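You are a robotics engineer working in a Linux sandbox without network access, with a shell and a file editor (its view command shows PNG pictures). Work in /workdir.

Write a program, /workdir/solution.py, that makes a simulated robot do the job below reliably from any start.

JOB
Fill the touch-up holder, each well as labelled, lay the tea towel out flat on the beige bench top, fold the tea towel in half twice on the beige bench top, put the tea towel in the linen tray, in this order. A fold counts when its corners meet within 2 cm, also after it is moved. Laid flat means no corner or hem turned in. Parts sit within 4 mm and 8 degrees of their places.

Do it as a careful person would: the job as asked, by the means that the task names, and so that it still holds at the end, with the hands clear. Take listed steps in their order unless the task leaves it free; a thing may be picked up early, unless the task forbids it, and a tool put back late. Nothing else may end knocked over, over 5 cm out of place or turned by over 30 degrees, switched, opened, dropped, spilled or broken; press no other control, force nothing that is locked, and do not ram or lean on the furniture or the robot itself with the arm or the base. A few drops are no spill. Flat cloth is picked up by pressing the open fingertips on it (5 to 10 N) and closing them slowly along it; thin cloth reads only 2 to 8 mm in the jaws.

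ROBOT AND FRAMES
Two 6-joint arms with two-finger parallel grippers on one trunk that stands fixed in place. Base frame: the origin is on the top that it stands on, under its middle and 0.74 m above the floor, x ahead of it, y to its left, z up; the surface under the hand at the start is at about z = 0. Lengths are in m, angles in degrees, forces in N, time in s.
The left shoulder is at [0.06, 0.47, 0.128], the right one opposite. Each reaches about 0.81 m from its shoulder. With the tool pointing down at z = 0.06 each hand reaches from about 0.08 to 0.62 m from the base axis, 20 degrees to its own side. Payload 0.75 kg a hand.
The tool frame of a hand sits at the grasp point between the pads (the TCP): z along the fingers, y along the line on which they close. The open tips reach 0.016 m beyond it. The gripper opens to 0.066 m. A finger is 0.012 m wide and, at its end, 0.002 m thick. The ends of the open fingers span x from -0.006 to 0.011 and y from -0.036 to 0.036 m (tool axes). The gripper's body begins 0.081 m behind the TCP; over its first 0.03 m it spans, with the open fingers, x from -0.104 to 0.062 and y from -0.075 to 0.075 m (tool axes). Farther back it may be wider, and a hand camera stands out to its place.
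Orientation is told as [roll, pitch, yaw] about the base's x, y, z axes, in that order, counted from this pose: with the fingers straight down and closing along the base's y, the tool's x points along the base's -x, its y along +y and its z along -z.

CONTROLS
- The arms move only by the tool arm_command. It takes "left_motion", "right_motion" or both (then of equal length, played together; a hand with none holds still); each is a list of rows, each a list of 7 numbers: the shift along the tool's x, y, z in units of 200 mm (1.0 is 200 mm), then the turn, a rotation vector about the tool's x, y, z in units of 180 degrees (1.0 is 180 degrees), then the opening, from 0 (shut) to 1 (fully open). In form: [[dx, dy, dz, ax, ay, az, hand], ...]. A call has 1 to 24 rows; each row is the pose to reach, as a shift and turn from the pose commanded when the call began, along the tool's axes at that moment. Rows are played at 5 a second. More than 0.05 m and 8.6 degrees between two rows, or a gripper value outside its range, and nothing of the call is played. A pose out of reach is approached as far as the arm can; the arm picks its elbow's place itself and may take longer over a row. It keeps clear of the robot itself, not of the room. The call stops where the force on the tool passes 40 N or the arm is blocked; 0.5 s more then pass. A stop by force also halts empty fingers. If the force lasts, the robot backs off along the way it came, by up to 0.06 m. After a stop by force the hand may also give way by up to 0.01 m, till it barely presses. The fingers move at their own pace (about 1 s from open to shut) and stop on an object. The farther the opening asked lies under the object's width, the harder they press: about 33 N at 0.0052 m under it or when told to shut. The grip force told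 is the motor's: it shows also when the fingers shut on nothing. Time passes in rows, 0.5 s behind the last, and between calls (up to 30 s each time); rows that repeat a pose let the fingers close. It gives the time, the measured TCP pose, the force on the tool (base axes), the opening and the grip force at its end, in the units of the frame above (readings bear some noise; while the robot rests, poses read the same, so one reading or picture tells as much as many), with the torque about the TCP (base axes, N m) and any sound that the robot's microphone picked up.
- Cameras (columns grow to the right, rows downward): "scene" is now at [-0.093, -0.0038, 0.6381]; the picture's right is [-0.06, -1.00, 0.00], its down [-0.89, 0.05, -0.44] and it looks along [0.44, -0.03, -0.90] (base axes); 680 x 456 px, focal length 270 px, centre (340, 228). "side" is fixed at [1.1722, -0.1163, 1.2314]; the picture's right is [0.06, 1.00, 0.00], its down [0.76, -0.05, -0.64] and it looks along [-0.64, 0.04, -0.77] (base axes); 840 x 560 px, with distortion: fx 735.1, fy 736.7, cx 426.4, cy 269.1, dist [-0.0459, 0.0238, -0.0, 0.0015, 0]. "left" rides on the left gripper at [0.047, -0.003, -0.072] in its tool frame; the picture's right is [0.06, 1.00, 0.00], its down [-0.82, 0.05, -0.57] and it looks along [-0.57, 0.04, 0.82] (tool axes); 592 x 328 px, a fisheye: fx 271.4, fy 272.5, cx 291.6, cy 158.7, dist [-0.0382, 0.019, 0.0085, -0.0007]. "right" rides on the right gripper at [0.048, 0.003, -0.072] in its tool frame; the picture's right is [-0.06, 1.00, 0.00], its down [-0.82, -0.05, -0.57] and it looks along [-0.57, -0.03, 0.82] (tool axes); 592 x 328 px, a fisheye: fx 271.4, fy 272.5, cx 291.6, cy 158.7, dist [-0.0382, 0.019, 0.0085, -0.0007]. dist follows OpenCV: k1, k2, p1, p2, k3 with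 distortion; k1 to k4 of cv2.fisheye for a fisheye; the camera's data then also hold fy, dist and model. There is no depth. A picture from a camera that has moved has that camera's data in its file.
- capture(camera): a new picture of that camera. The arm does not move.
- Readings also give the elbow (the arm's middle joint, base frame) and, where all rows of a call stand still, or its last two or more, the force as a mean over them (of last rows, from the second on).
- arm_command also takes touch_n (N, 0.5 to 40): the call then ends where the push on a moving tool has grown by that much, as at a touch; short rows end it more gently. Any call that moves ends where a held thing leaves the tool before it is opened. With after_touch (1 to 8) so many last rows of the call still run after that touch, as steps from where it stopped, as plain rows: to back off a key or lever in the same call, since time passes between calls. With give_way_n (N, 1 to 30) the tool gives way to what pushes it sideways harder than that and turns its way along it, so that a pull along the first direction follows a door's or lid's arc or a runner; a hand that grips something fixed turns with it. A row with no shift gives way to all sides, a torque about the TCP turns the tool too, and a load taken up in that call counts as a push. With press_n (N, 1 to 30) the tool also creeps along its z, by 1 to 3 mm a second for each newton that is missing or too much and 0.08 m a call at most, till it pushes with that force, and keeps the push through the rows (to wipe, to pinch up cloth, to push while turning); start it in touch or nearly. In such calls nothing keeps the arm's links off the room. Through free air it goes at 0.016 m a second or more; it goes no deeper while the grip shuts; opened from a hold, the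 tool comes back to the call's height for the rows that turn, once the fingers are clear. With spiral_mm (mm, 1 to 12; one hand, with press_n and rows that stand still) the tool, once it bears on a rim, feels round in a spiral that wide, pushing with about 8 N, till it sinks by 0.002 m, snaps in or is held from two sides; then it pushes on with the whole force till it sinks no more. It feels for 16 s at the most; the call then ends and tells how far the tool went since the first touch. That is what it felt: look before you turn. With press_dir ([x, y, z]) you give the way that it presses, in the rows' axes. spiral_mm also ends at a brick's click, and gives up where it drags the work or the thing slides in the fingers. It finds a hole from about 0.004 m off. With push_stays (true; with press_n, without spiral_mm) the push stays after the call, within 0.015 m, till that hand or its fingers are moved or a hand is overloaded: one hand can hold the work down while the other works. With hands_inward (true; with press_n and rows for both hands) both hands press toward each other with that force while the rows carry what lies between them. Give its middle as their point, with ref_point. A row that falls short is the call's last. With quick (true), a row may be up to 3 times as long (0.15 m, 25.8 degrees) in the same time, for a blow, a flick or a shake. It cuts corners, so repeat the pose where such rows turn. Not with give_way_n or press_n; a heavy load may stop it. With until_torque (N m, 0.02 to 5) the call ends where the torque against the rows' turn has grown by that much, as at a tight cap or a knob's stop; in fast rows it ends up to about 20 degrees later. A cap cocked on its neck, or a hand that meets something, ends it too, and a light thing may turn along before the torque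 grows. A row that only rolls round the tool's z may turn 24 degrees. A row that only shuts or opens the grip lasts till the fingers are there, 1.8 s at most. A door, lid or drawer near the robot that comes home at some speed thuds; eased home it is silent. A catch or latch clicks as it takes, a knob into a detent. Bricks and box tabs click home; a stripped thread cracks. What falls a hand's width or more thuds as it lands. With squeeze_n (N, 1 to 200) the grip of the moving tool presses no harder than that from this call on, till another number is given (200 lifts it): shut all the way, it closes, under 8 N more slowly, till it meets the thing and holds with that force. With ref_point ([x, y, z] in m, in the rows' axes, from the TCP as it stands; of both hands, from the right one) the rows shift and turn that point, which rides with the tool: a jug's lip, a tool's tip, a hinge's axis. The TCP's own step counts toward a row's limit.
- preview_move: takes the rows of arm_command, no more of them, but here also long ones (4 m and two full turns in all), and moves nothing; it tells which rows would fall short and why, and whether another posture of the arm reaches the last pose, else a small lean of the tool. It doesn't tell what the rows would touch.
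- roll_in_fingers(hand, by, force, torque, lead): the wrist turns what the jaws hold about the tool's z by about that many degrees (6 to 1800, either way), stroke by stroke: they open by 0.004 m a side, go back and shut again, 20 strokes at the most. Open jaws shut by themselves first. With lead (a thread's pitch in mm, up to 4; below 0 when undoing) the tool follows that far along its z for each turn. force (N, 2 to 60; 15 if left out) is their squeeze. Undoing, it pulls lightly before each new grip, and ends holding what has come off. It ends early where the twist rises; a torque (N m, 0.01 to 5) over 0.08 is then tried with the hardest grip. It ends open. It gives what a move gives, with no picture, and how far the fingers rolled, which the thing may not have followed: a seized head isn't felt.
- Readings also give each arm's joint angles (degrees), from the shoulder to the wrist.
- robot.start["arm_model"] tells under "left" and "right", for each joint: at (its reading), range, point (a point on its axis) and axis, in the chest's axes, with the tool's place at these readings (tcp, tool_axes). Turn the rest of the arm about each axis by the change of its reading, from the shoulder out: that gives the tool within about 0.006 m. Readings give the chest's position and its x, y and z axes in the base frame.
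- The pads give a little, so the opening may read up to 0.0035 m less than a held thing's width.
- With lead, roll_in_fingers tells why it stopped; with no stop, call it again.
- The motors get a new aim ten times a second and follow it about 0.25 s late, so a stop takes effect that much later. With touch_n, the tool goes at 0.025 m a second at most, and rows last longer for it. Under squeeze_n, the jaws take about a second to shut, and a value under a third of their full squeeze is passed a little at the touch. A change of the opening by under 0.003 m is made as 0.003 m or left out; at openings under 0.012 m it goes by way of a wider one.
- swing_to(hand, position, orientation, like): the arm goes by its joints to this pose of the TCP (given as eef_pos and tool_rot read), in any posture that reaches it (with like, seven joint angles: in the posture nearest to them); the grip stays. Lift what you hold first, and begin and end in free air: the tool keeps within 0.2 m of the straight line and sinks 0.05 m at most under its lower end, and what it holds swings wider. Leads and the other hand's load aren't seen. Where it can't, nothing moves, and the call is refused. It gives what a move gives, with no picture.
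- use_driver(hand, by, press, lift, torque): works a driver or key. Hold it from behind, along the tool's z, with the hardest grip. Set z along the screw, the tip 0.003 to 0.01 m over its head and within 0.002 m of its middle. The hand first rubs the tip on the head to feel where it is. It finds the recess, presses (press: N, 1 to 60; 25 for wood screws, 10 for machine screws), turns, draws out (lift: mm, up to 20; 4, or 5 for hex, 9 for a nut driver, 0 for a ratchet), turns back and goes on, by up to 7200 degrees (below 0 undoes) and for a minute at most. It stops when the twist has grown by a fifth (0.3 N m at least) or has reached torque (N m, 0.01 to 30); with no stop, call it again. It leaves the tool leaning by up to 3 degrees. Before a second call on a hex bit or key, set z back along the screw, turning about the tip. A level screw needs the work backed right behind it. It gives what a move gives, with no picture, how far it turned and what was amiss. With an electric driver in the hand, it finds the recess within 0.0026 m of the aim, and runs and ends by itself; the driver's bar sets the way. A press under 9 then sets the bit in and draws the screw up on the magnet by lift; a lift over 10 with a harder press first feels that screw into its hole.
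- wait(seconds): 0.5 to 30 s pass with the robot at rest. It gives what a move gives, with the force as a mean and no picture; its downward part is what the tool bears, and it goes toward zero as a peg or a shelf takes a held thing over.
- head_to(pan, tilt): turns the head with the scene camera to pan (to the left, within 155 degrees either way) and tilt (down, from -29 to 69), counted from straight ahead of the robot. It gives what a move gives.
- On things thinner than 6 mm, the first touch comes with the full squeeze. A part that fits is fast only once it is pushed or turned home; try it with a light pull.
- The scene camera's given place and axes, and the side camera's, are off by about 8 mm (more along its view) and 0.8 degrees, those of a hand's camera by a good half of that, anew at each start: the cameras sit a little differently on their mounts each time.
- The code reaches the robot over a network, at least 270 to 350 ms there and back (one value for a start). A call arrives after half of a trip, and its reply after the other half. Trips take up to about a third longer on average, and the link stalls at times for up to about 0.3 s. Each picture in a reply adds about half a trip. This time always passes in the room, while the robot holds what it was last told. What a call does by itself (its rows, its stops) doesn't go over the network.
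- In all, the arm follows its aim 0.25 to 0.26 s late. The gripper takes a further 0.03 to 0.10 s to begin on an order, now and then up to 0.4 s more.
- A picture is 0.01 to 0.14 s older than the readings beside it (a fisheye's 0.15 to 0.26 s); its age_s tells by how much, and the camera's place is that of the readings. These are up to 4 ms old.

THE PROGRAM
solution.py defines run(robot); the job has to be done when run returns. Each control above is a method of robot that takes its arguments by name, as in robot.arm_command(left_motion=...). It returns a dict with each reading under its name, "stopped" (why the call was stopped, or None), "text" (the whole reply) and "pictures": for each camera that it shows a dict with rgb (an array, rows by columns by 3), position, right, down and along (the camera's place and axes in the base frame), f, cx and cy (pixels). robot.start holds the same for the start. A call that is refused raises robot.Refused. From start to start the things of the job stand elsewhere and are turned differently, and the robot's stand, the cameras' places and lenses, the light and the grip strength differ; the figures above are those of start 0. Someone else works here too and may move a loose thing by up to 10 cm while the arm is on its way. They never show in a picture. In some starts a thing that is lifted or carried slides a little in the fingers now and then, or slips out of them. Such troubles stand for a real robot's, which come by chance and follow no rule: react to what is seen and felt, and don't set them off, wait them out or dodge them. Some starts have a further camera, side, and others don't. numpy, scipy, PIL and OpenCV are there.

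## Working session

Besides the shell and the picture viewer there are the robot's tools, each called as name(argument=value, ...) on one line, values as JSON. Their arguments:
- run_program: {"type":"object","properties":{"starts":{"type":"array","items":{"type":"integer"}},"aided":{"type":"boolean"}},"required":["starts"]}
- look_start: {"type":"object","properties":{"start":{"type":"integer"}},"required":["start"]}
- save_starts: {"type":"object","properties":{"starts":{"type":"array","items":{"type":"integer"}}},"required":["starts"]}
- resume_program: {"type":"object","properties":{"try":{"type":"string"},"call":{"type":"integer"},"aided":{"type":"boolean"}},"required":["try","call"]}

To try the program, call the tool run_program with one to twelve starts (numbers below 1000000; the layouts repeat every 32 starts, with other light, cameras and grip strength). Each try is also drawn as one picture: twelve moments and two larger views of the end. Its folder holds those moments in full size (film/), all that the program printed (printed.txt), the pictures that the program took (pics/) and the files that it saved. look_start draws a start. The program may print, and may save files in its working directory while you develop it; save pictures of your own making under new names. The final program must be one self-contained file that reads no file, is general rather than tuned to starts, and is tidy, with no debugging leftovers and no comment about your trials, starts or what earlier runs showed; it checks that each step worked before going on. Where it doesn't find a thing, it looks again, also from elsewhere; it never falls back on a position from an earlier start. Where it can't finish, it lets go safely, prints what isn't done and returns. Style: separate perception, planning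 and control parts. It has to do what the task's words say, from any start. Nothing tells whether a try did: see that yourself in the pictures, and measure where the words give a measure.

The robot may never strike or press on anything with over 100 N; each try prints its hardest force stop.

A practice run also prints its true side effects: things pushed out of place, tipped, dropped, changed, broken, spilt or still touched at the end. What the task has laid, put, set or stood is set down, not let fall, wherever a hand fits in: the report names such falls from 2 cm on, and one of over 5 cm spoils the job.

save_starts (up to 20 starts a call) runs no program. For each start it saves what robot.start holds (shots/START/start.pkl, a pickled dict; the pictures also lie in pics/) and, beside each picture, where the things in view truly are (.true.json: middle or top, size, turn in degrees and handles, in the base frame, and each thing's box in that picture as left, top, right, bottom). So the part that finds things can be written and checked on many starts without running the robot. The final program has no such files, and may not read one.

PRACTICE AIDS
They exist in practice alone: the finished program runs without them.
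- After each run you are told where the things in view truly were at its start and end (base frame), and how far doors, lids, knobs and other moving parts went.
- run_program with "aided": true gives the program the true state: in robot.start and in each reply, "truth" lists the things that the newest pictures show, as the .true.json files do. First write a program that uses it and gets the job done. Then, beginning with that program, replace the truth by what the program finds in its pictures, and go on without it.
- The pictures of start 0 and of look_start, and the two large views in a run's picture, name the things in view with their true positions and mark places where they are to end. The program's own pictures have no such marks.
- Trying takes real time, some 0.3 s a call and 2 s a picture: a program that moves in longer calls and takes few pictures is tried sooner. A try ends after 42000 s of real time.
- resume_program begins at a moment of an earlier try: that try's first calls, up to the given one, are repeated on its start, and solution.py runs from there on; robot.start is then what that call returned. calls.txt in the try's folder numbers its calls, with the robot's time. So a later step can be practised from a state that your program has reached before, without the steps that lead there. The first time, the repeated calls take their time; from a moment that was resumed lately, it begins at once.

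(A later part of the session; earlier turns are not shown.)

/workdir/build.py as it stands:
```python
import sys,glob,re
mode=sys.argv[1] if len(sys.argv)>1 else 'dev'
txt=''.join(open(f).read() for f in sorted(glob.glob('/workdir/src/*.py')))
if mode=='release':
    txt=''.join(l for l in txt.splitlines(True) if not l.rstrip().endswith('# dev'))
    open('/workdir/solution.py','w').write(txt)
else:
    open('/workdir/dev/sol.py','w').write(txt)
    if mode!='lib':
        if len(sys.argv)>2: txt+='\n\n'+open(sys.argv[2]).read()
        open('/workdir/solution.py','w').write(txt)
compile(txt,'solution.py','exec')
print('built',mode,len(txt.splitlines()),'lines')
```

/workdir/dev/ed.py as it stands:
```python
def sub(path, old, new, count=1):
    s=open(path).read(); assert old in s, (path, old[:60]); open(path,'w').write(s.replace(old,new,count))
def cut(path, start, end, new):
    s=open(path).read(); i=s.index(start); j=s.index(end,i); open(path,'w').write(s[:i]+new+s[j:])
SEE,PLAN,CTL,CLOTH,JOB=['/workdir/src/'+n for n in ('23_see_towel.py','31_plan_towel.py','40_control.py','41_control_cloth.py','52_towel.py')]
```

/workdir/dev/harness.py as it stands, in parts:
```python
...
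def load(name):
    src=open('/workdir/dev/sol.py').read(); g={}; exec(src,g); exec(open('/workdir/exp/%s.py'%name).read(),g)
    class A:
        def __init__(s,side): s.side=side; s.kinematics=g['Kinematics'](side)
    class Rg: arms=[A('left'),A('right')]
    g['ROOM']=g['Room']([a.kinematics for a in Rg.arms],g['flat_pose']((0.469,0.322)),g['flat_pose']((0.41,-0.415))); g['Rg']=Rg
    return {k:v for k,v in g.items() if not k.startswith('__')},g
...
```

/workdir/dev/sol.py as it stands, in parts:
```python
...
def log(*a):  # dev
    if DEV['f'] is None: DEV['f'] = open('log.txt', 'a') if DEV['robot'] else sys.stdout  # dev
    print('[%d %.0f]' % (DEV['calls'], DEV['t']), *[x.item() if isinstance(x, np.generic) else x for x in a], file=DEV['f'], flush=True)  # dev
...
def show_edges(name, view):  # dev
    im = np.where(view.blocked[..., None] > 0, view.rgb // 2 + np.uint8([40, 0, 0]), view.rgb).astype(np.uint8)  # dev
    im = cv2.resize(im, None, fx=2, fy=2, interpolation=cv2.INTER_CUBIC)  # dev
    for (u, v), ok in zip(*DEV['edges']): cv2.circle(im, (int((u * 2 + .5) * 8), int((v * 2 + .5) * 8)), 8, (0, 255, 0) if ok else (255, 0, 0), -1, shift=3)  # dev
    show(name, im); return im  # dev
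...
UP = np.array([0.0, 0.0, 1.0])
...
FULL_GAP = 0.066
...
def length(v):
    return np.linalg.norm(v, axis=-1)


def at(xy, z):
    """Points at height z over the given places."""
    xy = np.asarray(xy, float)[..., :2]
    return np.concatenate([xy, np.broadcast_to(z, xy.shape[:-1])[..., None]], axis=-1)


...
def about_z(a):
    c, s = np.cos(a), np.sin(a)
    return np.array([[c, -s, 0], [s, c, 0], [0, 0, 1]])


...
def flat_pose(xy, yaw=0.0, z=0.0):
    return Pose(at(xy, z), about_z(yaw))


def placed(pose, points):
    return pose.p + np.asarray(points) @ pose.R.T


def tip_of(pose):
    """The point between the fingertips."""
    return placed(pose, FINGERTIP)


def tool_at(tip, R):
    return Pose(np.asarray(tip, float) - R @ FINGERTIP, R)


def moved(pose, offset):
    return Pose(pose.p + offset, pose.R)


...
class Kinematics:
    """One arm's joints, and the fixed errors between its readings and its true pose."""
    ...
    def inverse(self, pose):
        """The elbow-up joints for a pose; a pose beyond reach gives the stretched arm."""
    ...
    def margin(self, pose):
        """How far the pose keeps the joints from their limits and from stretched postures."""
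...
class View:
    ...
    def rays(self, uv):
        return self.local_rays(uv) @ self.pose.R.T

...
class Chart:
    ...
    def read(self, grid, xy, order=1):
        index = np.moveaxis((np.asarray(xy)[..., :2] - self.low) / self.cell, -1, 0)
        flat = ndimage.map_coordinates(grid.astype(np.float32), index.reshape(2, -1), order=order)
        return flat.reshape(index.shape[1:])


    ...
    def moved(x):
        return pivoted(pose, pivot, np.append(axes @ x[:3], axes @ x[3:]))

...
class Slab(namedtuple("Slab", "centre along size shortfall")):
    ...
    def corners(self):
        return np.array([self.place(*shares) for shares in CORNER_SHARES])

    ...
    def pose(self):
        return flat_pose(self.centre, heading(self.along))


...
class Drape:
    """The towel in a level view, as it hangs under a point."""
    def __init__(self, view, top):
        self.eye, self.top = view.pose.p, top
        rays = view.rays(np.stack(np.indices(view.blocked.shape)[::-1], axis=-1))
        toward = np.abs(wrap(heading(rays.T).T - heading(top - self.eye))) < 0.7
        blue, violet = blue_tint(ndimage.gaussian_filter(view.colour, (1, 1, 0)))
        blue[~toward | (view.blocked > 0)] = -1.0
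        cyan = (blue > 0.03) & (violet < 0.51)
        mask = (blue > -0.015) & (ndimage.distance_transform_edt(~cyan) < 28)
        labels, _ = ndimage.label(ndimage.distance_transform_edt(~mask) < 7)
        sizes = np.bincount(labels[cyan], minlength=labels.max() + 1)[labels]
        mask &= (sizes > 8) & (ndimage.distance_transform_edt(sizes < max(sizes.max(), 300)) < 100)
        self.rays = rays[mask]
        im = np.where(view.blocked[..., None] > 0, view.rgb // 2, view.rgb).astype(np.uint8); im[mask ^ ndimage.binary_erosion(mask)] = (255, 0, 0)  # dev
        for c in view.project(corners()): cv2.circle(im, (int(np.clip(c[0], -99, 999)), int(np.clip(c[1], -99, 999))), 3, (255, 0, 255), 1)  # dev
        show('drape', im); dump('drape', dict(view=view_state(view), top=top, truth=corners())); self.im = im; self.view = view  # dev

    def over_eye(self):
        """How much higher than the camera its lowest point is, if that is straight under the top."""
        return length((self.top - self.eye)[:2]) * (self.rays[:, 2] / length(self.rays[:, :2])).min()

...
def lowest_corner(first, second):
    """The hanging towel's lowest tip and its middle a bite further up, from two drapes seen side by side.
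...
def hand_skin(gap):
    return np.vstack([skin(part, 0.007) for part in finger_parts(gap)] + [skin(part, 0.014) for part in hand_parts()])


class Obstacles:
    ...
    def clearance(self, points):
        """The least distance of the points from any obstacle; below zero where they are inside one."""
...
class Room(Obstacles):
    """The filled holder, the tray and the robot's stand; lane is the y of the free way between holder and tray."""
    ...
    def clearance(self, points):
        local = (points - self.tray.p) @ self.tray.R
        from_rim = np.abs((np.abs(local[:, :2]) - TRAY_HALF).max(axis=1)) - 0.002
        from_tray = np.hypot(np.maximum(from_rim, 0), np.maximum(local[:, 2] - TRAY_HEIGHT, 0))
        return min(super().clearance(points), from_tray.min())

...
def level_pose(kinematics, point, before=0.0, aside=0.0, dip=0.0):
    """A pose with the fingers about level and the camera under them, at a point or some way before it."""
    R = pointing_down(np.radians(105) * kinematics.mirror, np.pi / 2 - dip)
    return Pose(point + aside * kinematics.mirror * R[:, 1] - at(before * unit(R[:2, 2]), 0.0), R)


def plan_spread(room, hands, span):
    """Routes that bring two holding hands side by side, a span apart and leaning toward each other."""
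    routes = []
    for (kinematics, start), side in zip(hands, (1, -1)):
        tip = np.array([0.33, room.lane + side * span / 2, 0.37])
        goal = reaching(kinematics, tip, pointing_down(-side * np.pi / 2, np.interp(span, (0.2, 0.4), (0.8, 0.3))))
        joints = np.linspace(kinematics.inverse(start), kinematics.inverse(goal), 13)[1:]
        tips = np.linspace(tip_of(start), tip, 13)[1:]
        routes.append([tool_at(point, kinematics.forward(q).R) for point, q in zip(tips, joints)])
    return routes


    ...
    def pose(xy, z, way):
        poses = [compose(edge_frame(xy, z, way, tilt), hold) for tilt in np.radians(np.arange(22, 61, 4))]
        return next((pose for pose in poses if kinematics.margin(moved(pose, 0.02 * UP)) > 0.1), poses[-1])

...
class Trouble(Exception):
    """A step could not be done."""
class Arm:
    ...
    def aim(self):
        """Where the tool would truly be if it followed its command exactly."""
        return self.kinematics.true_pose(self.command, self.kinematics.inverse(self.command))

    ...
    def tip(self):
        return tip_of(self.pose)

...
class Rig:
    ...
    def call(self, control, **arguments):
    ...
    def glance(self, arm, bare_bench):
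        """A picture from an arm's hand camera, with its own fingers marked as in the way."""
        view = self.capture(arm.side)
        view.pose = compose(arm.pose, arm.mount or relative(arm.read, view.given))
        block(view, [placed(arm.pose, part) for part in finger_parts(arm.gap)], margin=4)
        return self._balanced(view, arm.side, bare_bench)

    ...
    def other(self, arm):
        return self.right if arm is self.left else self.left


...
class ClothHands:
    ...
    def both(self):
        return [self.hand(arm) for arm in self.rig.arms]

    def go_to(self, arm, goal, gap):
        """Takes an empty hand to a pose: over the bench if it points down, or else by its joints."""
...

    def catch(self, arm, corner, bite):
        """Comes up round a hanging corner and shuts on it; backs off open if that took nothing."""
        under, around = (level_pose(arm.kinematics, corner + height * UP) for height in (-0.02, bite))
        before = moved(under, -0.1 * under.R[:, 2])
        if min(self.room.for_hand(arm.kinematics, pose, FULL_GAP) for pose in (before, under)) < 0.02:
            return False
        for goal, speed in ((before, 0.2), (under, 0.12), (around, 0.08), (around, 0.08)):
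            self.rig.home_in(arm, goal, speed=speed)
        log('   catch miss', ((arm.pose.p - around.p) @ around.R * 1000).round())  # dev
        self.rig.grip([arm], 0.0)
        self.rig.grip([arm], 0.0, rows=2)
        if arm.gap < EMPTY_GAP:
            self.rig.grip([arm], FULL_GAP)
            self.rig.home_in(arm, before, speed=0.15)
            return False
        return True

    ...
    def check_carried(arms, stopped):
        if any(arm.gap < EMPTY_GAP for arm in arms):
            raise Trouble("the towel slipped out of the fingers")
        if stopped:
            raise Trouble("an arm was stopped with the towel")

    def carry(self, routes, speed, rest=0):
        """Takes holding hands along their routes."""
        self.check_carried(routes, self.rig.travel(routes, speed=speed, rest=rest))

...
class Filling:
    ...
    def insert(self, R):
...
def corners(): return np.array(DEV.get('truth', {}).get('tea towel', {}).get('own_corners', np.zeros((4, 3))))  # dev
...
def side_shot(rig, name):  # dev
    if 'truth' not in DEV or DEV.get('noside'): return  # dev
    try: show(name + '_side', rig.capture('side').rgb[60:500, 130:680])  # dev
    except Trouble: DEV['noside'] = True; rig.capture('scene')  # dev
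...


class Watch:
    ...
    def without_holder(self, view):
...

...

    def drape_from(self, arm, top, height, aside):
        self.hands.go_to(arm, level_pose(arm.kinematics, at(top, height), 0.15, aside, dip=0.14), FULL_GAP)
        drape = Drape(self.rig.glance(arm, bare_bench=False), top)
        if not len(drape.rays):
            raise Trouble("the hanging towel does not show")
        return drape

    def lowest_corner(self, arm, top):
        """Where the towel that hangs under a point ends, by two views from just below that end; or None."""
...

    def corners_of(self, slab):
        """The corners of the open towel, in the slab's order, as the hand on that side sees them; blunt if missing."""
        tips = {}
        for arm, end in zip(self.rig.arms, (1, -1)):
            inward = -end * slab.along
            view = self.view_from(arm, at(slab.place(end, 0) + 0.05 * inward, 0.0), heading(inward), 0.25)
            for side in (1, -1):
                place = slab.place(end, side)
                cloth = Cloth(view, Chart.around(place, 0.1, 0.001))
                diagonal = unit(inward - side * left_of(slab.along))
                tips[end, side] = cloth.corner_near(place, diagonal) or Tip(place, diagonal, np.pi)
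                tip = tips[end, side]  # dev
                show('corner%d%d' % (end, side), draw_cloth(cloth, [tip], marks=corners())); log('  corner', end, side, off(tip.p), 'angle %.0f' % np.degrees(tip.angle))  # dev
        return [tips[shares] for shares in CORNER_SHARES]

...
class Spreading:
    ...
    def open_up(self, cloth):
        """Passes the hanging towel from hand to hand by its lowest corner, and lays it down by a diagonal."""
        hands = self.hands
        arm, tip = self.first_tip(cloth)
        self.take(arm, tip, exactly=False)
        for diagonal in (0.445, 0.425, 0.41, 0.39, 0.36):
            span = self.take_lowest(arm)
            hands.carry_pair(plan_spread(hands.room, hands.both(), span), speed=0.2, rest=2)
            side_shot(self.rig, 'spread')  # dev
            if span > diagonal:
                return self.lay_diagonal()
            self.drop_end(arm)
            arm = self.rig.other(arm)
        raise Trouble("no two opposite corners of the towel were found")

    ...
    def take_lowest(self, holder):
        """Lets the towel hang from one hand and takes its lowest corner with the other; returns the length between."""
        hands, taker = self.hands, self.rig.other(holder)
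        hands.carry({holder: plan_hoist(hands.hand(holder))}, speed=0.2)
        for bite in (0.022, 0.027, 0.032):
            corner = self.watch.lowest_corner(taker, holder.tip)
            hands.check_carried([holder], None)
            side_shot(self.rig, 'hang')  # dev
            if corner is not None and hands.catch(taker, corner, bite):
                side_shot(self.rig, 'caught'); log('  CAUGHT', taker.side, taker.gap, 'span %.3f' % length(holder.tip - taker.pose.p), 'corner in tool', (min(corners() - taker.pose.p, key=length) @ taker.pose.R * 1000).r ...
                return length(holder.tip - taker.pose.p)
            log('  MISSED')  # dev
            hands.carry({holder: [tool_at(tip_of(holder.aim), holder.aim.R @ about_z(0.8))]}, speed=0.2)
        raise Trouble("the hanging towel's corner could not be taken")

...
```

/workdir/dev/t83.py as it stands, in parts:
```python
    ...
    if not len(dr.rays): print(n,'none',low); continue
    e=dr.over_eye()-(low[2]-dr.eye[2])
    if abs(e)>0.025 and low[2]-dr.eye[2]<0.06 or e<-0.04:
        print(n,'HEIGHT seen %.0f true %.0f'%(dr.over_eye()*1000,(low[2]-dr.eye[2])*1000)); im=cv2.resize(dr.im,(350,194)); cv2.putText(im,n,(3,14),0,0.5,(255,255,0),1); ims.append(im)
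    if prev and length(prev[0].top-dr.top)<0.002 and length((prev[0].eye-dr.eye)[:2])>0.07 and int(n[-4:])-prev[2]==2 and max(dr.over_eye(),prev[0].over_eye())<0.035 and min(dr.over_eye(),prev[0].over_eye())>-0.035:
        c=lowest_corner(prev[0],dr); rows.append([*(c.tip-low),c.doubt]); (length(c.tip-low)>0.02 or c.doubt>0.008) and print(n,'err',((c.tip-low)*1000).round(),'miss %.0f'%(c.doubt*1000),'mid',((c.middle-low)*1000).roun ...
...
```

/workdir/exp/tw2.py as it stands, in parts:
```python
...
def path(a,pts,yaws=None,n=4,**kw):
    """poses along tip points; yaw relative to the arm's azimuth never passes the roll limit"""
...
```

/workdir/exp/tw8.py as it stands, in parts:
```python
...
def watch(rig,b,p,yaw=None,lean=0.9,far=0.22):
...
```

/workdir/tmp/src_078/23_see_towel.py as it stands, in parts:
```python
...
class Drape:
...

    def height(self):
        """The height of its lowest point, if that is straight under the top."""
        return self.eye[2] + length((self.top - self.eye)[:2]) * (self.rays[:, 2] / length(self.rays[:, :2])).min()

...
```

View /workdir/tmp/a.png

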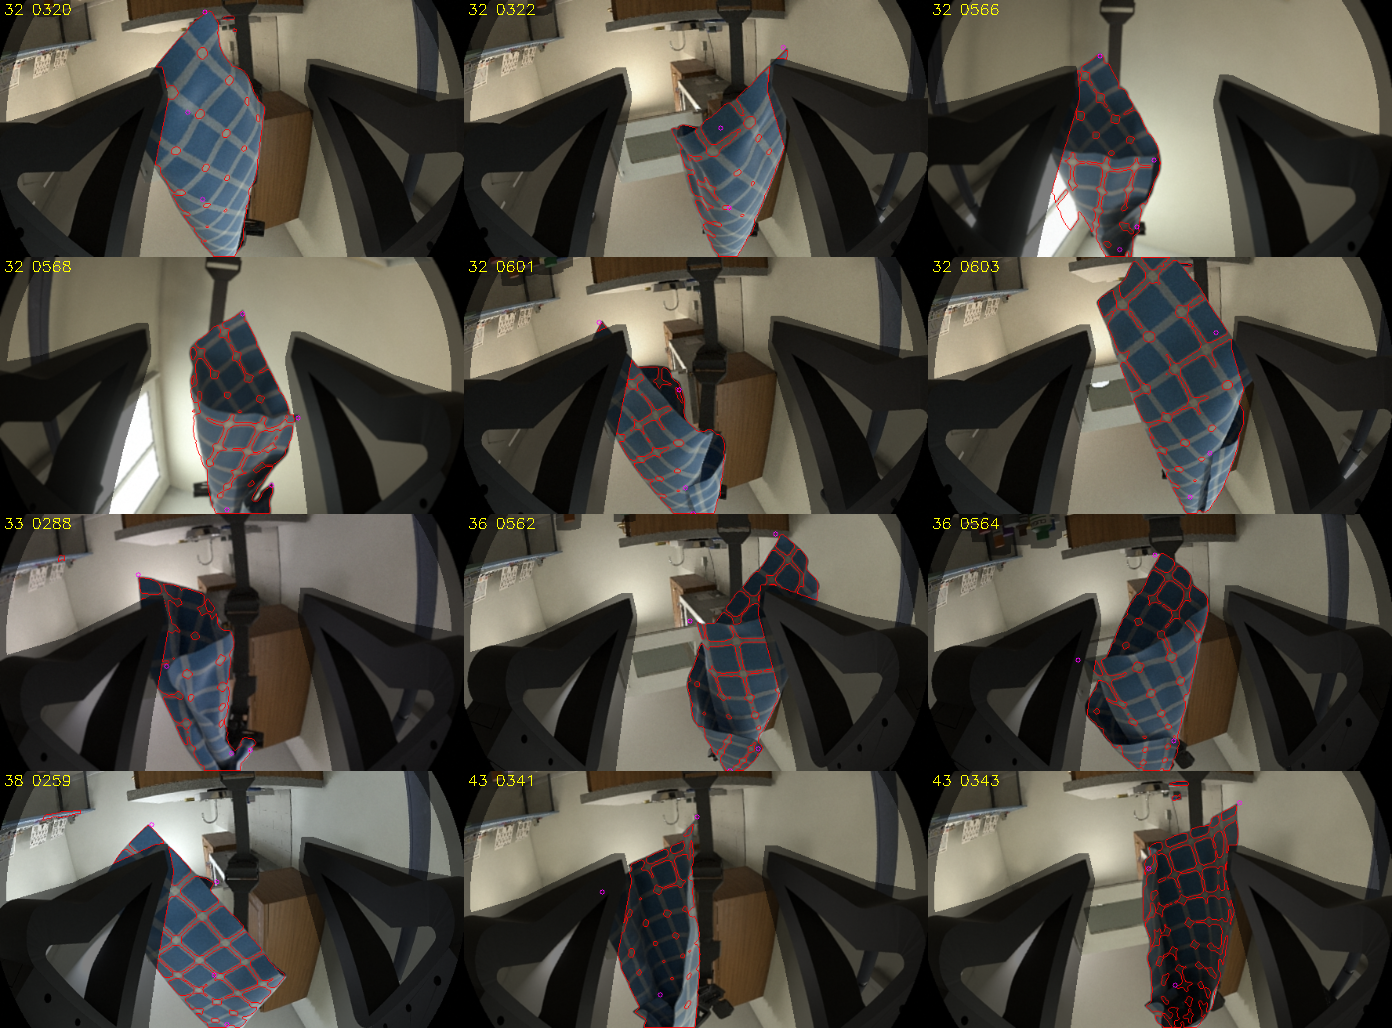

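```bash
cd /workdir; python3 - <<'E'
import glob,pickle,numpy as np
for run in sorted(glob.glob('runs/082*')):
    prev=None; out=''
    for f in sorted(glob.glob(run+'/d*_drape.pkl')):
        d=pickle.load(open(f,'rb')); n=int(f[-14:-10]); low=d['truth'][d['truth'][:,2].argmin()]
        if prev and n-prev[0]==2: out+=' %.0f'%(np.linalg.norm(low-prev[1])*1000)
        else: out+=' | %d:'%n
        prev=(n,low)
    print(run[-2:],out)
E
```

```text
32  | 238: 4 1 | 257: 4 9 2 1 | 269: 2 2 1 2 | 281: 14 11 | 318: 5 3 1 | 339: 4 | 410: 2 0 0 0 | 422: 2 1 | 441: 6 4 2 1 | 453: 2 2 1 1 | 465: 2 1 0 1 | 496: 1 2 | 515: 5 3 2 0 | 527: 4 3 | 566: 8 | 580: 2 1 | 599: 2 1 0 0 | 611: 1 0 1 1 | 623: 1 0 0 1 | 653: 2 1
33  | 252: 1 1 | 286: 0 1 | 305: 20 6
34  | 246: 1 1 1 1 | 258: 3 0 | 277: 6 2 1 1
36  | 249: 0 0 | 268: 4 | 282: 4 | 402: 7 1 1 1 | 414: 13 4 1 1 | 426: 7 3 | 445: 6 3 2 2 | 457: 5 | 531: 4 | 548: 5 | 562: 28 | 576: 2 3 | 615: 1 1 | 634: 6 | 651: 6 2 | 667: 0 0 | 683: 5
37  | 273: 0 1 | 292: 2 | 834: 0 1 0 | 855: 6 2 2
38  | 238: 0 1 | 257: 6 2 2 2 | 269: 1 1 | 288: 9 | 302: 2
39  | 247: 1 1 | 266: 5 | 303: 1 2 1 | 324: 5 3 | 343: 4 1
40  | 237: 1 1 | 253: 4 2 | 272: 7 3 0 2 | 284: 2 1 | 300: 2 1 | 319: 2 1 | 359: 3 1 0 0 | 371: 2 1 0 0 | 383: 0 0 1 | 404: 4
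41 
43  | 254: 1 1 | 273: 4 1 3 1 | 285: 2 1 3 1 | 297: 1 2 0 1 | 327: 2 3 1 1 | 339: 7 2 | 358: 4 1 0 | 379: 4 4
52  | 244: 1 0 | 263: 17 10 4 1 | 275: 5 3 2 1
54  | 242: 2 1 | 261: 6 3 | 277: 4 2 | 296: 6 1
```

```bash
cd /workdir; python3 - <<'E'
import sys; sys.path.insert(0,'dev')
from ed import *
cut(SEE,'        sizes = np.bincount(labels[cyan]','        im = np.where(view.blocked','''        sizes = np.bincount(labels[cyan], minlength=labels.max() + 1)
        body = sizes[labels] >= max(sizes.max(), 300)
        by_finger = ndimage.binary_dilation(view.blocked, iterations=3) & (rays[..., 2] > 0.05)
        cut_off = np.isin(labels, labels[by_finger & (ndimage.distance_transform_edt(~body) < 100)])
        mask &= body | (cut_off & (sizes[labels] > 4))
        self.rays = rays[mask]
''')
sub(SEE,'''    def over_eye(self):
        """How much higher than the camera its lowest point is, if that is straight under the top."""
        return length((self.top''','''    def height(self):
        """The height of its lowest point, if that is straight under the top."""
        return self.eye[2] + length((self.top''')
cut(JOB,'    def drape_from(','    def corners_of(','''    def drape_from(self, arm, top, height, aside, pause):
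        self.hands.go_to(arm, level_pose(arm.kinematics, at(top, height), 0.15, aside, dip=0.14), FULL_GAP)
        if pause:
            self.rig.call("wait", seconds=pause)
        drape = Drape(self.without_holder(self.rig.glance(arm, bare_bench=False)), top)
        if not len(drape.rays):
            raise Trouble("the hanging towel does not show")
        return drape

    def dangle(self, arm, top):
        """The lowest corner of the towel under a point once it has stopped swinging, seen from its height; or None."""
        def plausible(dangle):
            return length((dangle.tip - top)[:2]) < 0.13 and 0.15 < top[2] - dangle.tip[2] < 0.54

        height, drapes, found = 0.22, [], []
        for count, aside in enumerate((-0.06, 0.06, -0.04, 0.02, -0.09, 0.09)):
            drape = self.drape_from(arm, top, height, aside, pause=0 if count else 4)
            log('   drape eye', drape.eye, 'height %.3f true %.3f' % (drape.height(), corners()[:, 2].min()))  # dev
            if -0.016 < drape.height() - drape.eye[2] < 0.036:
                found += filter(plausible, (lowest_corner(other, drape) for other in drapes
                                            if length((other.eye - drape.eye)[:2]) > 0.055))
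                drapes.append(drape)
            best = min(found, key=lambda dangle: dangle.doubt, default=None)
            if best and best.doubt < 0.004 + 0.004 * count:
                log('  LOWEST', best.tip, 'doubt %.0f' % (best.doubt * 1000), 'slant', ((best.middle - best.tip) * 1000).round(), 'true', (min(corners() - best.tip, key=length) * 1000).round(), 'heights', corners()[:, 2])  # dev
                return best
            height = np.clip(height + min(each.height() for each in [drape] + drapes) - drape.eye[2] - 0.01, 0.17, 0.54)
        return None

''')
cut(JOB,'        for bite in (0.022, 0.027, 0.032):','        raise Trouble("the hanging towel\'s corner could not be taken")','''        for depth in (0.008, 0.016, 0.012):
            dangle = self.watch.dangle(taker, holder.tip)
            hands.check_carried([holder], None)
            side_shot(self.rig, 'hang')  # dev
            if dangle and hands.catch(taker, dangle, depth):
                side_shot(self.rig, 'caught'); log('  CAUGHT', taker.side, taker.gap, 'span %.3f' % length(holder.tip - taker.pose.p), 'corner in tool', (min(corners() - taker.pose.p, key=length) @ taker.pose.R * 1000).round(), 'holder', (length(corners() - holder.tip) * 1000).round())  # dev
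                return length(holder.tip - taker.pose.p)
            log('  MISSED')  # dev
            hands.carry({holder: [tool_at(tip_of(holder.aim), holder.aim.R @ about_z(0.8))]}, speed=0.2)
''')
cut(CLOTH,'    def catch(','        before = moved(under','''    def catch(self, arm, dangle, depth):
        """Comes up round a hanging corner, to a depth beyond it, and shuts; backs off open if that took nothing."""
        under, around = (level_pose(arm.kinematics, point, -depth)
                         for point in ((dangle.tip + dangle.middle) / 2 - 0.034 * UP, dangle.middle))
''')
sub(JOB,"plan_spread(hands.room, hands.both(), span)","plan_spread(hands.room, hands.both(), span - 0.015)")
s=open('dev/t83.py').read().replace('dr.over_eye()','(dr.height()-dr.eye[2])').replace('prev[0].over_eye()','(prev[0].height()-prev[0].eye[2])').replace('>-0.035','>-0.016'); open('dev/t83.py','w').write(s)
E
python3 build.py lib; cd dev; python3 t83.py; python3 - <<'E'
from util import *
for side in ('left','right'):
    k=Kinematics(side); top=np.array([0.232,0.097*k.mirror,0.66])
    for h in (0.17,0.22,0.3,0.38,0.5):
        print(side,h,[round(k.margin(level_pose(k,at(top,h),0.15,a,dip=0.14)),2) for a in (-0.09,-0.06,0,0.06,0.09)])
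E
```

```text
built lib 3141 lines
32 0318 HEIGHT seen 68 true 30
32 0414 err [ -5. -17.  -2.] miss 17 mid [12. -0. 21.]
32 0416 err [ -3. -12.   0.] miss 15 mid [14.  2. 23.]
32 0418 err [ -2. -10.  -0.] miss 14 mid [15.  3. 23.]
32 0455 HEIGHT seen 73 true 25
32 0459 HEIGHT seen 67 true 20
32 0568 err [-10. -28.  -0.] miss 1 mid [-21. -38.  23.]
32 0607 err [ -3. -19. -15.] miss 14 mid [-1.  2.  8.]
32 0613 HEIGHT seen 74 true 22
32 0617 HEIGHT seen 69 true 16
32 0625 HEIGHT seen 68 true 21
32 0629 HEIGHT seen 65 true 21
34 0248 HEIGHT seen 29 true 3
34 0252 HEIGHT seen 53 true 24
36 0253 err [-16. -11.  10.] miss 2 mid [-24. -22.  33.]
36 0406 err [-5. -4. 12.] miss 9 mid [-15.  -1.  35.]
36 0418 err [ -6. -12.  13.] miss 10 mid [-14.  -8.  36.]
36 0420 HEIGHT seen 33 true 8
36 0430 err [ -6. -22.  16.] miss 0 mid [-11. -25.  39.]
36 0533 err [-15. -29.  13.] miss 4 mid [ -4. -36.  36.]
36 0564 err [  7. -54.  -5.] miss 5 mid [  6. -55.  18.]
36 0667 HEIGHT seen 78 true 50
38 0261 err [  6. -13. -15.] miss 14 mid [10. -4.  8.]
39 0268 HEIGHT seen 78 true 29
40 0288 err [ 3. 28. -3.] miss 6 mid [ 0.  3. 20.]
40 0359 HEIGHT seen 132 true 56
40 0365 err [2. 3. 2.] miss 11 mid [ 6.  3. 25.]
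40 0367 HEIGHT seen 36 true 10
40 0371 HEIGHT seen 101 true 48
43 0331 err [-3. 15.  4.] miss 20 mid [-9. 21. 27.]
43 0333 err [1. 8. 4.] miss 18 mid [-5. 18. 27.]
43 0335 HEIGHT seen 37 true 7
43 0358 HEIGHT seen 143 true 50
43 0379 HEIGHT seen 69 true 39
52 0265 err [ 11. -24.  -4.] miss 6 mid [  6. -29.  19.]
75
left 0.17 [0.08, 0.04, -0.05, -0.15, -0.22]
left 0.22 [0.13, 0.1, 0.03, -0.06, -0.11]
left 0.3 [0.23, 0.21, 0.16, 0.11, 0.09]
left 0.38 [0.33, 0.32, 0.29, 0.29, 0.29]
left 0.5 [0.22, 0.45, 0.48, 0.51, 0.54]
right 0.17 [0.08, 0.04, -0.05, -0.15, -0.22]
right 0.22 [0.13, 0.1, 0.03, -0.06, -0.11]
right 0.3 [0.23, 0.21, 0.16, 0.11, 0.09]
right 0.38 [0.33, 0.32, 0.29, 0.29, 0.29]
right 0.5 [0.22, 0.45, 0.48, 0.51, 0.54]
```

```bash
cd /workdir; python3 - <<'E'
import sys; sys.path.insert(0,'dev')
from ed import *
sub(JOB,"self.hands.go_to(arm, level_pose(arm.kinematics, at(top, height), 0.15, aside, dip=0.14), FULL_GAP)","self.hands.go_to(arm, plan_level_look(arm.kinematics, self.hands.room, at(top, height), aside), FULL_GAP)")
sub(PLAN,'def plan_spread(','''def plan_level_look(kinematics, room, point, aside):
    """A pose for a view toward a point from its own height, or from as much higher as the obstacles ask for."""
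    poses = [level_pose(kinematics, point + rise * UP, 0.15, aside, dip=0.14) for rise in np.arange(0, 0.07, 0.005)]
    return next((pose for pose in poses if room.clearance(placed(pose, hand_skin(FULL_GAP))) > 0.035), poses[-1])


def plan_spread(''')
E
python3 build.py lib; cd dev; python3 - <<'E'
from util import *
arms=[Kinematics('left'),Kinematics('right')]
for c in ((0.26,-0.07),(0.21,-0.12)):
  room=Room(arms,flat_pose(np.add(c,(0.215,0.34))),flat_pose(np.add(c,(0.15,-0.395))))
  k=arms[0]; top=np.array([0.232,0.097*k.mirror,0.66])
  for h in (0.17,0.22):
    print(h,[(round(plan_level_look(k,room,at(top,h),a).p[2],3),np.degrees(k.inverse(plan_level_look(k,room,at(top,h),a)))[3:].round().tolist()) for a in (-0.09,-0.06,0,0.06,0.09)])
E
grep -h 'drape eye' ../runs/082_start36/log.txt | head -8
```

```text
built lib 3147 lines
0.17 [(0.17, [-96.0, 68.0, 125.0]), (0.17, [-98.0, 67.0, 128.0]), (0.17, [-103.0, 65.0, 134.0]), (0.17, [-109.0, 63.0, 140.0]), (0.17, [-112.0, 62.0, 142.0])]
0.22 [(0.22, [-92.0, 68.0, 116.0]), (0.22, [-94.0, 66.0, 119.0]), (0.22, [-98.0, 64.0, 124.0]), (0.22, [-103.0, 60.0, 128.0]), (0.22, [-106.0, 58.0, 130.0])]
0.17 [(0.2, [-94.0, 68.0, 120.0]), (0.2, [-96.0, 67.0, 123.0]), (0.19, [-101.0, 65.0, 130.0]), (0.17, [-109.0, 63.0, 140.0]), (0.17, [-112.0, 62.0, 142.0])]
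0.22 [(0.22, [-92.0, 68.0, 116.0]), (0.22, [-94.0, 66.0, 119.0]), (0.22, [-98.0, 64.0, 124.0]), (0.22, [-103.0, 60.0, 128.0]), (0.22, [-106.0, 58.0, 130.0])]
[249 410]    drape eye [0.3265 0.1089 0.1769] height 0.338 true 0.320
[251 412]    drape eye [0.2414 0.1335 0.3147] height 0.333 true 0.320
[253 415]    drape eye [0.3205 0.11   0.3199] height 0.332 true 0.320
[268 440]    drape eye [ 0.3446 -0.1155  0.182 ] height 0.209 true 0.203
[270 442]    drape eye [ 0.2482 -0.1378  0.1807] height 0.208 true 0.203
[282 460]    drape eye [ 0.3418 -0.1158  0.171 ] height 0.212 true 0.202
[284 462]    drape eye [ 0.247  -0.1379  0.1939] height 0.204 true 0.202
[402 709]    drape eye [0.3265 0.1057 0.1725] height 0.276 true 0.247
```

```bash
cd /workdir; python3 dev/tl.py '082*' | cut -c1-230
```

```text
082_start32 F@362 
   [227 362] f0 open 0.22: H Er3.0 C.341 miss miss C.463 !the towel slipped out of the fingers 
   [306 500] f0 open 0.35: H El3.0 C.438 C.452 diag 
   [365 620] f0 open 0.5: H1 Tl0.0 Tl3.3 !the towel's corner is not where it was 
   [393 678] f0 open 0.45: H !the towel's corner is not where it was 
   [398 690] f0 open 0.45: H Er2.6 miss C.406 miss miss miss !the hanging towel's corner could not be ta 
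   [484 838] f0 open 0.22: H El3.0 C.344 miss C.445 diag 
   [555 960] f0 open 0.61: H Er2.2 miss C.404 miss miss miss !the hanging towel's corner could not be ta 
   [642 1105] f0 open 0.17: H El4.1 C.296 !the towel slipped out of the fingers
082_start33 F@384 
   [237 384] f0 open 0.22: H Er14.3 C.334 !the towel slipped out of the fingers 
   [275 471] f0 open 0.25: H El3.0 C.373 C.426 diag 
   [333 585] f0 open 0.58: H1 Tl2.0 Tr2.5 laid 
   [377 670] f0 open 0.97: [ 8 10 20 20 ][135 115 118 97 ] [ 8 10 20 20 ][135 115 118 97 ] H-1,1 Tl2.2 Tr3.5 laid 
   [423 771] f0 open 0.96: [16 12 13 46 ][133 110 112 95 ] [16 12 13 46 ][133 110 112 95 ] H1,-1 Tl2.7 Tr2.7 laid 
   [472 876] f0 open 0.97: [17 12 21 40 ][141 109 114 118 ] [17 12 21 40 ][141 109 114 118 ] H-1,1 Tl2.7 Tr2.5 laid 
   [525 991] f0 open 0.98: [21 12 14 19 ][121 105 117 105 ] [21 12 14 19 ][121 105 117 105 ] H1,-1 Tl2.5 Tr2.5 laid 
   [570 1088] f0 open 1.0: [14 9 17 23 ][126 106 108 109 ] [14 9 17 23 ][126 106 108 109 ] H-1,1 Tl2.5 Tr3.0 laid
082_start34 !the polish jar is not where it was {'name' F@379 
   [235 379] f0 open 0.22: H Er2.9 miss C.302 C.437 diag 
   [309 505] f0 open 0.56: H1 Tl3.1 Tr2.6 laid 
   [347 575] f0 open 0.73: H-1,1 Tl2.9 Tr2.1 laid 
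   [391 659] f0 open 0.85: [17 59 20 54 ][102 124 95 107 ] [17 59 20 54 ][102 124 95 107 ] H1,-1 Tl2.6 Tr2.6 laid 
   [434 746] f0 open 0.98: [11 13 21 12 ][109 100 106 108 ] smooth [13 13 13 6 ][111 96 107 115 ] SHUT [0.0026, 0.0026] 
   [503 865] f1 open 0.52: 
   [522 906] f1 open 0.51: strip 01 5 32 12 03 416 12 422 02 427 13 411 SHUT [0.0026, 0.0029] !the fold's line was not pinched through al 
   [586 1002] f1 open 0.5: 
   [599 1033] f1 open 0.51: strip 01 12 32 12 03 410 12 432 02 421 13 421 SHUT [0.0036, 0.0034] 
   [659 1133] f2 open 0.27: packet 01 4 32 12 03 18 12 9 02 9 13 19 
   [672 1157] f2 open 0.27: packet 01 3 32 12 03 18 12 8 02 9 13 19 
   [701 1216] f2 open 0.27: packet 01 7 32 5 03 7 12 9 02 7 13 10 DONE@1225
082_start36 F@379 
   [238 379] f0 open 0.25: H Er3.7 C.320 miss C.441 diag 
   [308 504] f0 open 0.56: H1 Tl3.7 !the towel's corner is not where it was 
   [325 540] f0 open 0.56: H1 Tl3.1 !the towel's corner is not where it was 
   [342 576] f0 open 0.56: H1 Tl4.7 Tr2.2 laid 
   [383 658] f0 open 0.74: H-1,1 Er0.0 Er2.8 miss miss C.408 miss C.431 diag 
   [483 833] f0 open 0.59: H1,1 Tl1.9 Tr7.7 laid 
   [520 912] f0 open 0.5: H Er2.5 C.434 miss miss C.474 diag 
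   [604 1061] f0 open 0.54: H Er2.5 C.405 C.404 miss miss C.434 diag
082_start37 !the polish jar is not where it was {'name' !the arm was stopped on its way {'name': 'c F@425 
   [258 425] f0 open 0.24: H Er5.8 C.356 C.451 diag 
   [318 537] f0 open 0.56: H1 Tl2.6 Tr3.7 laid 
   [363 626] f0 open 0.85: [ 2 57 12 47 ][ 97 106 118 114 ] [ 2 57 12 47 ][ 97 106 118 114 ] H-1,1 Tl2.6 Tr2.1 laid 
   [414 741] f0 open 0.99: [16 11 7 5 ][107 114 95 102 ] [16 11 7 5 ][107 114 95 102 ] SHUT [0.0026, 0.0026] 
   [467 832] f1 open 0.51: 
   [486 875] f1 open 0.51: strip 01 18 32 6 03 423 12 412 02 418 13 418 SHUT [0.0024, 0.003] !the fold's line was not pinched through al 
   [557 988] f1 open 0.5: 
   [570 1020] f1 open 0.51: strip 01 17 32 6 03 422 12 421 02 425 13 420 SHUT [0.0022, 0.0064] !the fold's line was not pinched through al 
   [615 1096] f1 open 0.49: 
   [628 1127] f1 open 0.51: strip 01 17 32 6 03 423 12 421 02 425 13 420 SHUT [0.0026, 0.003] !the fold's line was not pinched through al 
   [699 1239] f1 open 0.49: 
   [712 1271] f1 open 0.52: strip 01 16 32 7 03 422 12 422 02 424 13 420 SHUT [0.0024, 0.0034] !the fold's line was not pinched through al 
   [748 1336] f1 open 0.5: 
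   [761 1367] f1 open 0.5: strip 01 16 32 6 03 406 12 405 02 408 13 404 SHUT [0.0051, 0.0035] 
   [822 1471] f2 open 0.29: H Er2.2 C.270 C.433 diag
082_start38 F@352 
   [226 352] f0 open 0.25: H Er3.0 C.338 miss C.420 miss C.449 diag 
   [328 519] f0 open 0.57: H1 Tl4.2 Tr2.7 laid 
   [371 601] f0 open 0.84: H-1,1 Tl0.0 Tl2.3 Tr2.3 laid 
   [425 709] f0 open 0.98: [31 16 15 13 ][104 122 106 94 ] [31 16 15 13 ][104 122 106 94 ] H1,-1 Tl2.3 Tr2.3 laid 
   [473 805] f0 open 0.99: [18 7 24 17 ][102 109 113 109 ] smooth [18 9 9 11 ][105 110 104 109 ] SHUT [0.0027, 0.0023] 
   [542 927] f1 open 0.52: 
   [561 967] f1 open 0.51: strip 01 6 32 6 03 410 12 411 02 412 13 409 SHUT [0.0057, 0.0034] 
   [613 1054] f2 open 0.26: packet 01 8 32 22 03 23 12 9 02 14 13 20 
   [627 1080] f2 open 0.27: packet 01 6 32 23 03 22 12 9 02 13 13 20 
   [657 1138] f2 open 0.26: packet 01 6 32 8 03 12 12 5 02 11 13 8 DONE@1147
082_start39 F@380 
   [236 380] f0 open 0.26: H Er4.8 C.300 C.448 diag 
   [292 482] f0 open 0.56: H Er2.8 C.394 C.417 C.437 diag 
   [371 626] f0 open 0.55: H1,1 Tl3.6 Tr3.6 laid 
   [411 708] f0 open 0.7: H1,-1 Tl2.4 Tr2.8 laid 
   [454 790] f0 open 0.83: H-1,1 Tl2.4 Tr2.4 laid 
   [493 867] f0 open 0.99: [33 18 3 12 ][108 137 107 99 ] [33 18 3 12 ][108 137 107 99 ] H1,-1 Tl2.8 Tr2.4 laid 
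   [536 959] f0 open 0.98: [24 18 21 19 ][104 136 109 114 ] [24 18 21 19 ][104 136 109 114 ] H1,-1 Tl2.4 Tr2.4 laid 
   [589 1063] f0 open 0.97: [24 19 46 25 ][107 136 113 162 ] [24 19 46 25 ][107 136 113 162 ] H-1,1 Tl2.4 Tr2.4 laid
082_start40 F@369 
   [226 369] f0 open 0.21: H Er6.6 miss C.333 miss miss C.419 C.429 diag 
   [347 599] f0 open 0.54: H Er2.9 miss miss C.418 C.432 diag 
   [430 746] f0 open 0.59: H1 Tl2.6 Tr3.7 laid 
   [473 840] f0 open 0.86: H-1,1 Tl2.0 Tr3.1 laid 
   [514 927] f0 open 0.98: [20 16 11 16 ][107 117 101 110 ] [20 16 11 16 ][107 117 101 110 ] SHUT [0.0031, 0.0029] 
   [565 1019] f1 open 0.52: 
   [584 1060] f1 open 0.51: strip 01 5 32 3 03 416 12 417 02 414 13 419 SHUT [0.0051, 0.0055] 
   [670 1202] f2 open 0.27: packet 01 4 32 20 03 15 12 21 02 21 13 19 
   [684 1229] f2 open 0.27: packet 01 4 32 21 03 15 12 21 02 22 13 19 
   [714 1288] f2 open 0.26: packet 01 2 32 14 03 10 12 10 02 8 13 9 DONE@1298
082_start41 !the cavity paint pot is not in the fingers !there is no room to take the cavity paint  !there is no room to take the cavity paint  !there is no room to take the cavity paint  !there is no room to take the cavity paint
082_start43 F@377 
   [243 377] f0 open 0.22: H Er6.5 C.337 miss miss miss !the hanging towel's corner could not be ta 
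   [316 495] f0 open 0.17: H El3.3 miss C.385 C.419 C.427 diag 
   [407 647] f0 open 0.57: H1 Tl2.5 Tr2.6 laid 
   [446 730] f0 open 0.85: H-1,1 Tl2.3 Tr2.0 laid 
   [489 812] f0 open 0.95: [24 40 10 20 ][114 101 96 103 ] [24 40 10 20 ][114 101 96 103 ] H1,-1 Tl2.7 Tr2.0 laid 
   [532 907] f0 open 0.97: [11 16 28 12 ][115 93 110 113 ] [11 16 28 12 ][115 93 110 113 ] H-1,1 Tl2.9 Tr2.3 laid 
   [578 1015] f0 open 0.97: [20 13 15 13 ][114 109 107 117 ] smooth [18 11 4 12 ][112 108 103 112 ] SHUT [0.0064, 0.0025] 
   [642 1139] f1 open 0.51: 
   [661 1178] f1 open 0.52: strip 01 4 32 4 03 431 12 428 02 430 13 428 SHUT [0.0066, 0.003] 
   [742 1307] f2 open 0.26: packet 01 19 32 3 03 16 12 11 02 17 13 14 
   [755 1330] f2 open 0.26: packet 01 19 32 4 03 15 12 11 02 17 13 14 
   [784 1387] f2 open 0.26: packet 01 11 32 7 03 12 12 7 02 7 13 4 DONE@1396
082_start52 F@356 
   [233 356] f0 open 0.22: H Er3.8 C.331 miss C.463 diag 
   [307 493] f0 open 0.6: H1 Tl2.4 Tr4.2 laid 
   [346 564] f0 open 0.76: H-1,1 Tl2.2 Tr2.2 laid 
   [389 644] f0 open 0.95: H1,-1,-1 Tl2.4 Tr2.5 laid 
   [430 716] f0 open 1.0: [17 11 17 12 ][118 111 110 101 ] smooth [16 14 10 7 ][116 117 112 104 ] SHUT [0.0025, 0.0027] 
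   [499 829] f1 open 0.51: 
   [518 869] f1 open 0.51: strip 01 6 32 5 03 411 12 415 02 413 13 414 SHUT [0.0087, 0.0038] 
   [606 1012] f2 open 0.26: packet 01 8 32 19 03 8 12 17 02 19 13 14 
   [620 1038] f2 open 0.27: packet 01 8 32 19 03 8 12 17 02 19 13 14 
   [649 1094] f2 open 0.26: packet 01 5 32 11 03 5 12 11 02 8 13 7 DONE@1103
082_start54 F@359 
   [231 359] f0 open 0.19: H Er3.4 C.334 miss C.410 C.431 diag 
   [324 528] f0 open 0.54: H1 Tl3.4 Tr0.9 Tr4.3 laid 
   [380 640] f0 open 0.73: H1,-1,1 Tl3.7 Tr2.8 laid 
   [420 718] f0 open 0.78: H-1,1 Tl0.0 Tl2.8 Tr2.2 laid 
   [472 817] f0 open 0.97: H1,-1,-1 Tl2.2 Tr1.5 laid 
   [511 895] f0 open 0.99: [15 7 18 5 ][107 113 112 113 ] smooth [14 12 6 4 ][106 111 105 116 ] SHUT [0.0025, 0.0025] 
   [576 1003] f1 open 0.51: 
   [595 1043] f1 open 0.51: strip 01 25 32 13 03 421 12 419 02 431 13 409 SHUT [0.0019, 0.0028] !the fold's line was not pinched through al 
   [636 1115] f1 open 0.46: 
   [649 1146] f1 open 0.48: strip 01 14 32 13 03 399 12 405 02 409 13 396 SHUT [0.0025, 0.0028] !the fold's line was not pinched through al 
   [678 1197] f1 open 0.48: 
   [691 1228] f1 open 0.49: strip 01 14 32 15 03 395 12 404 02 407 13 391 SHUT [0.0025, 0.0037] !the fold's line was not pinched through al 
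   [753 1320] f1 open 0.47: 
   [766 1351] f1 open 0.47: strip 01 12 32 16 03 374 12 395 02 387 13 382 SHUT [0.0028, 0.0028] !the fold's line was not pinched through al 
   [812 1427] f1 open 0.46:
```

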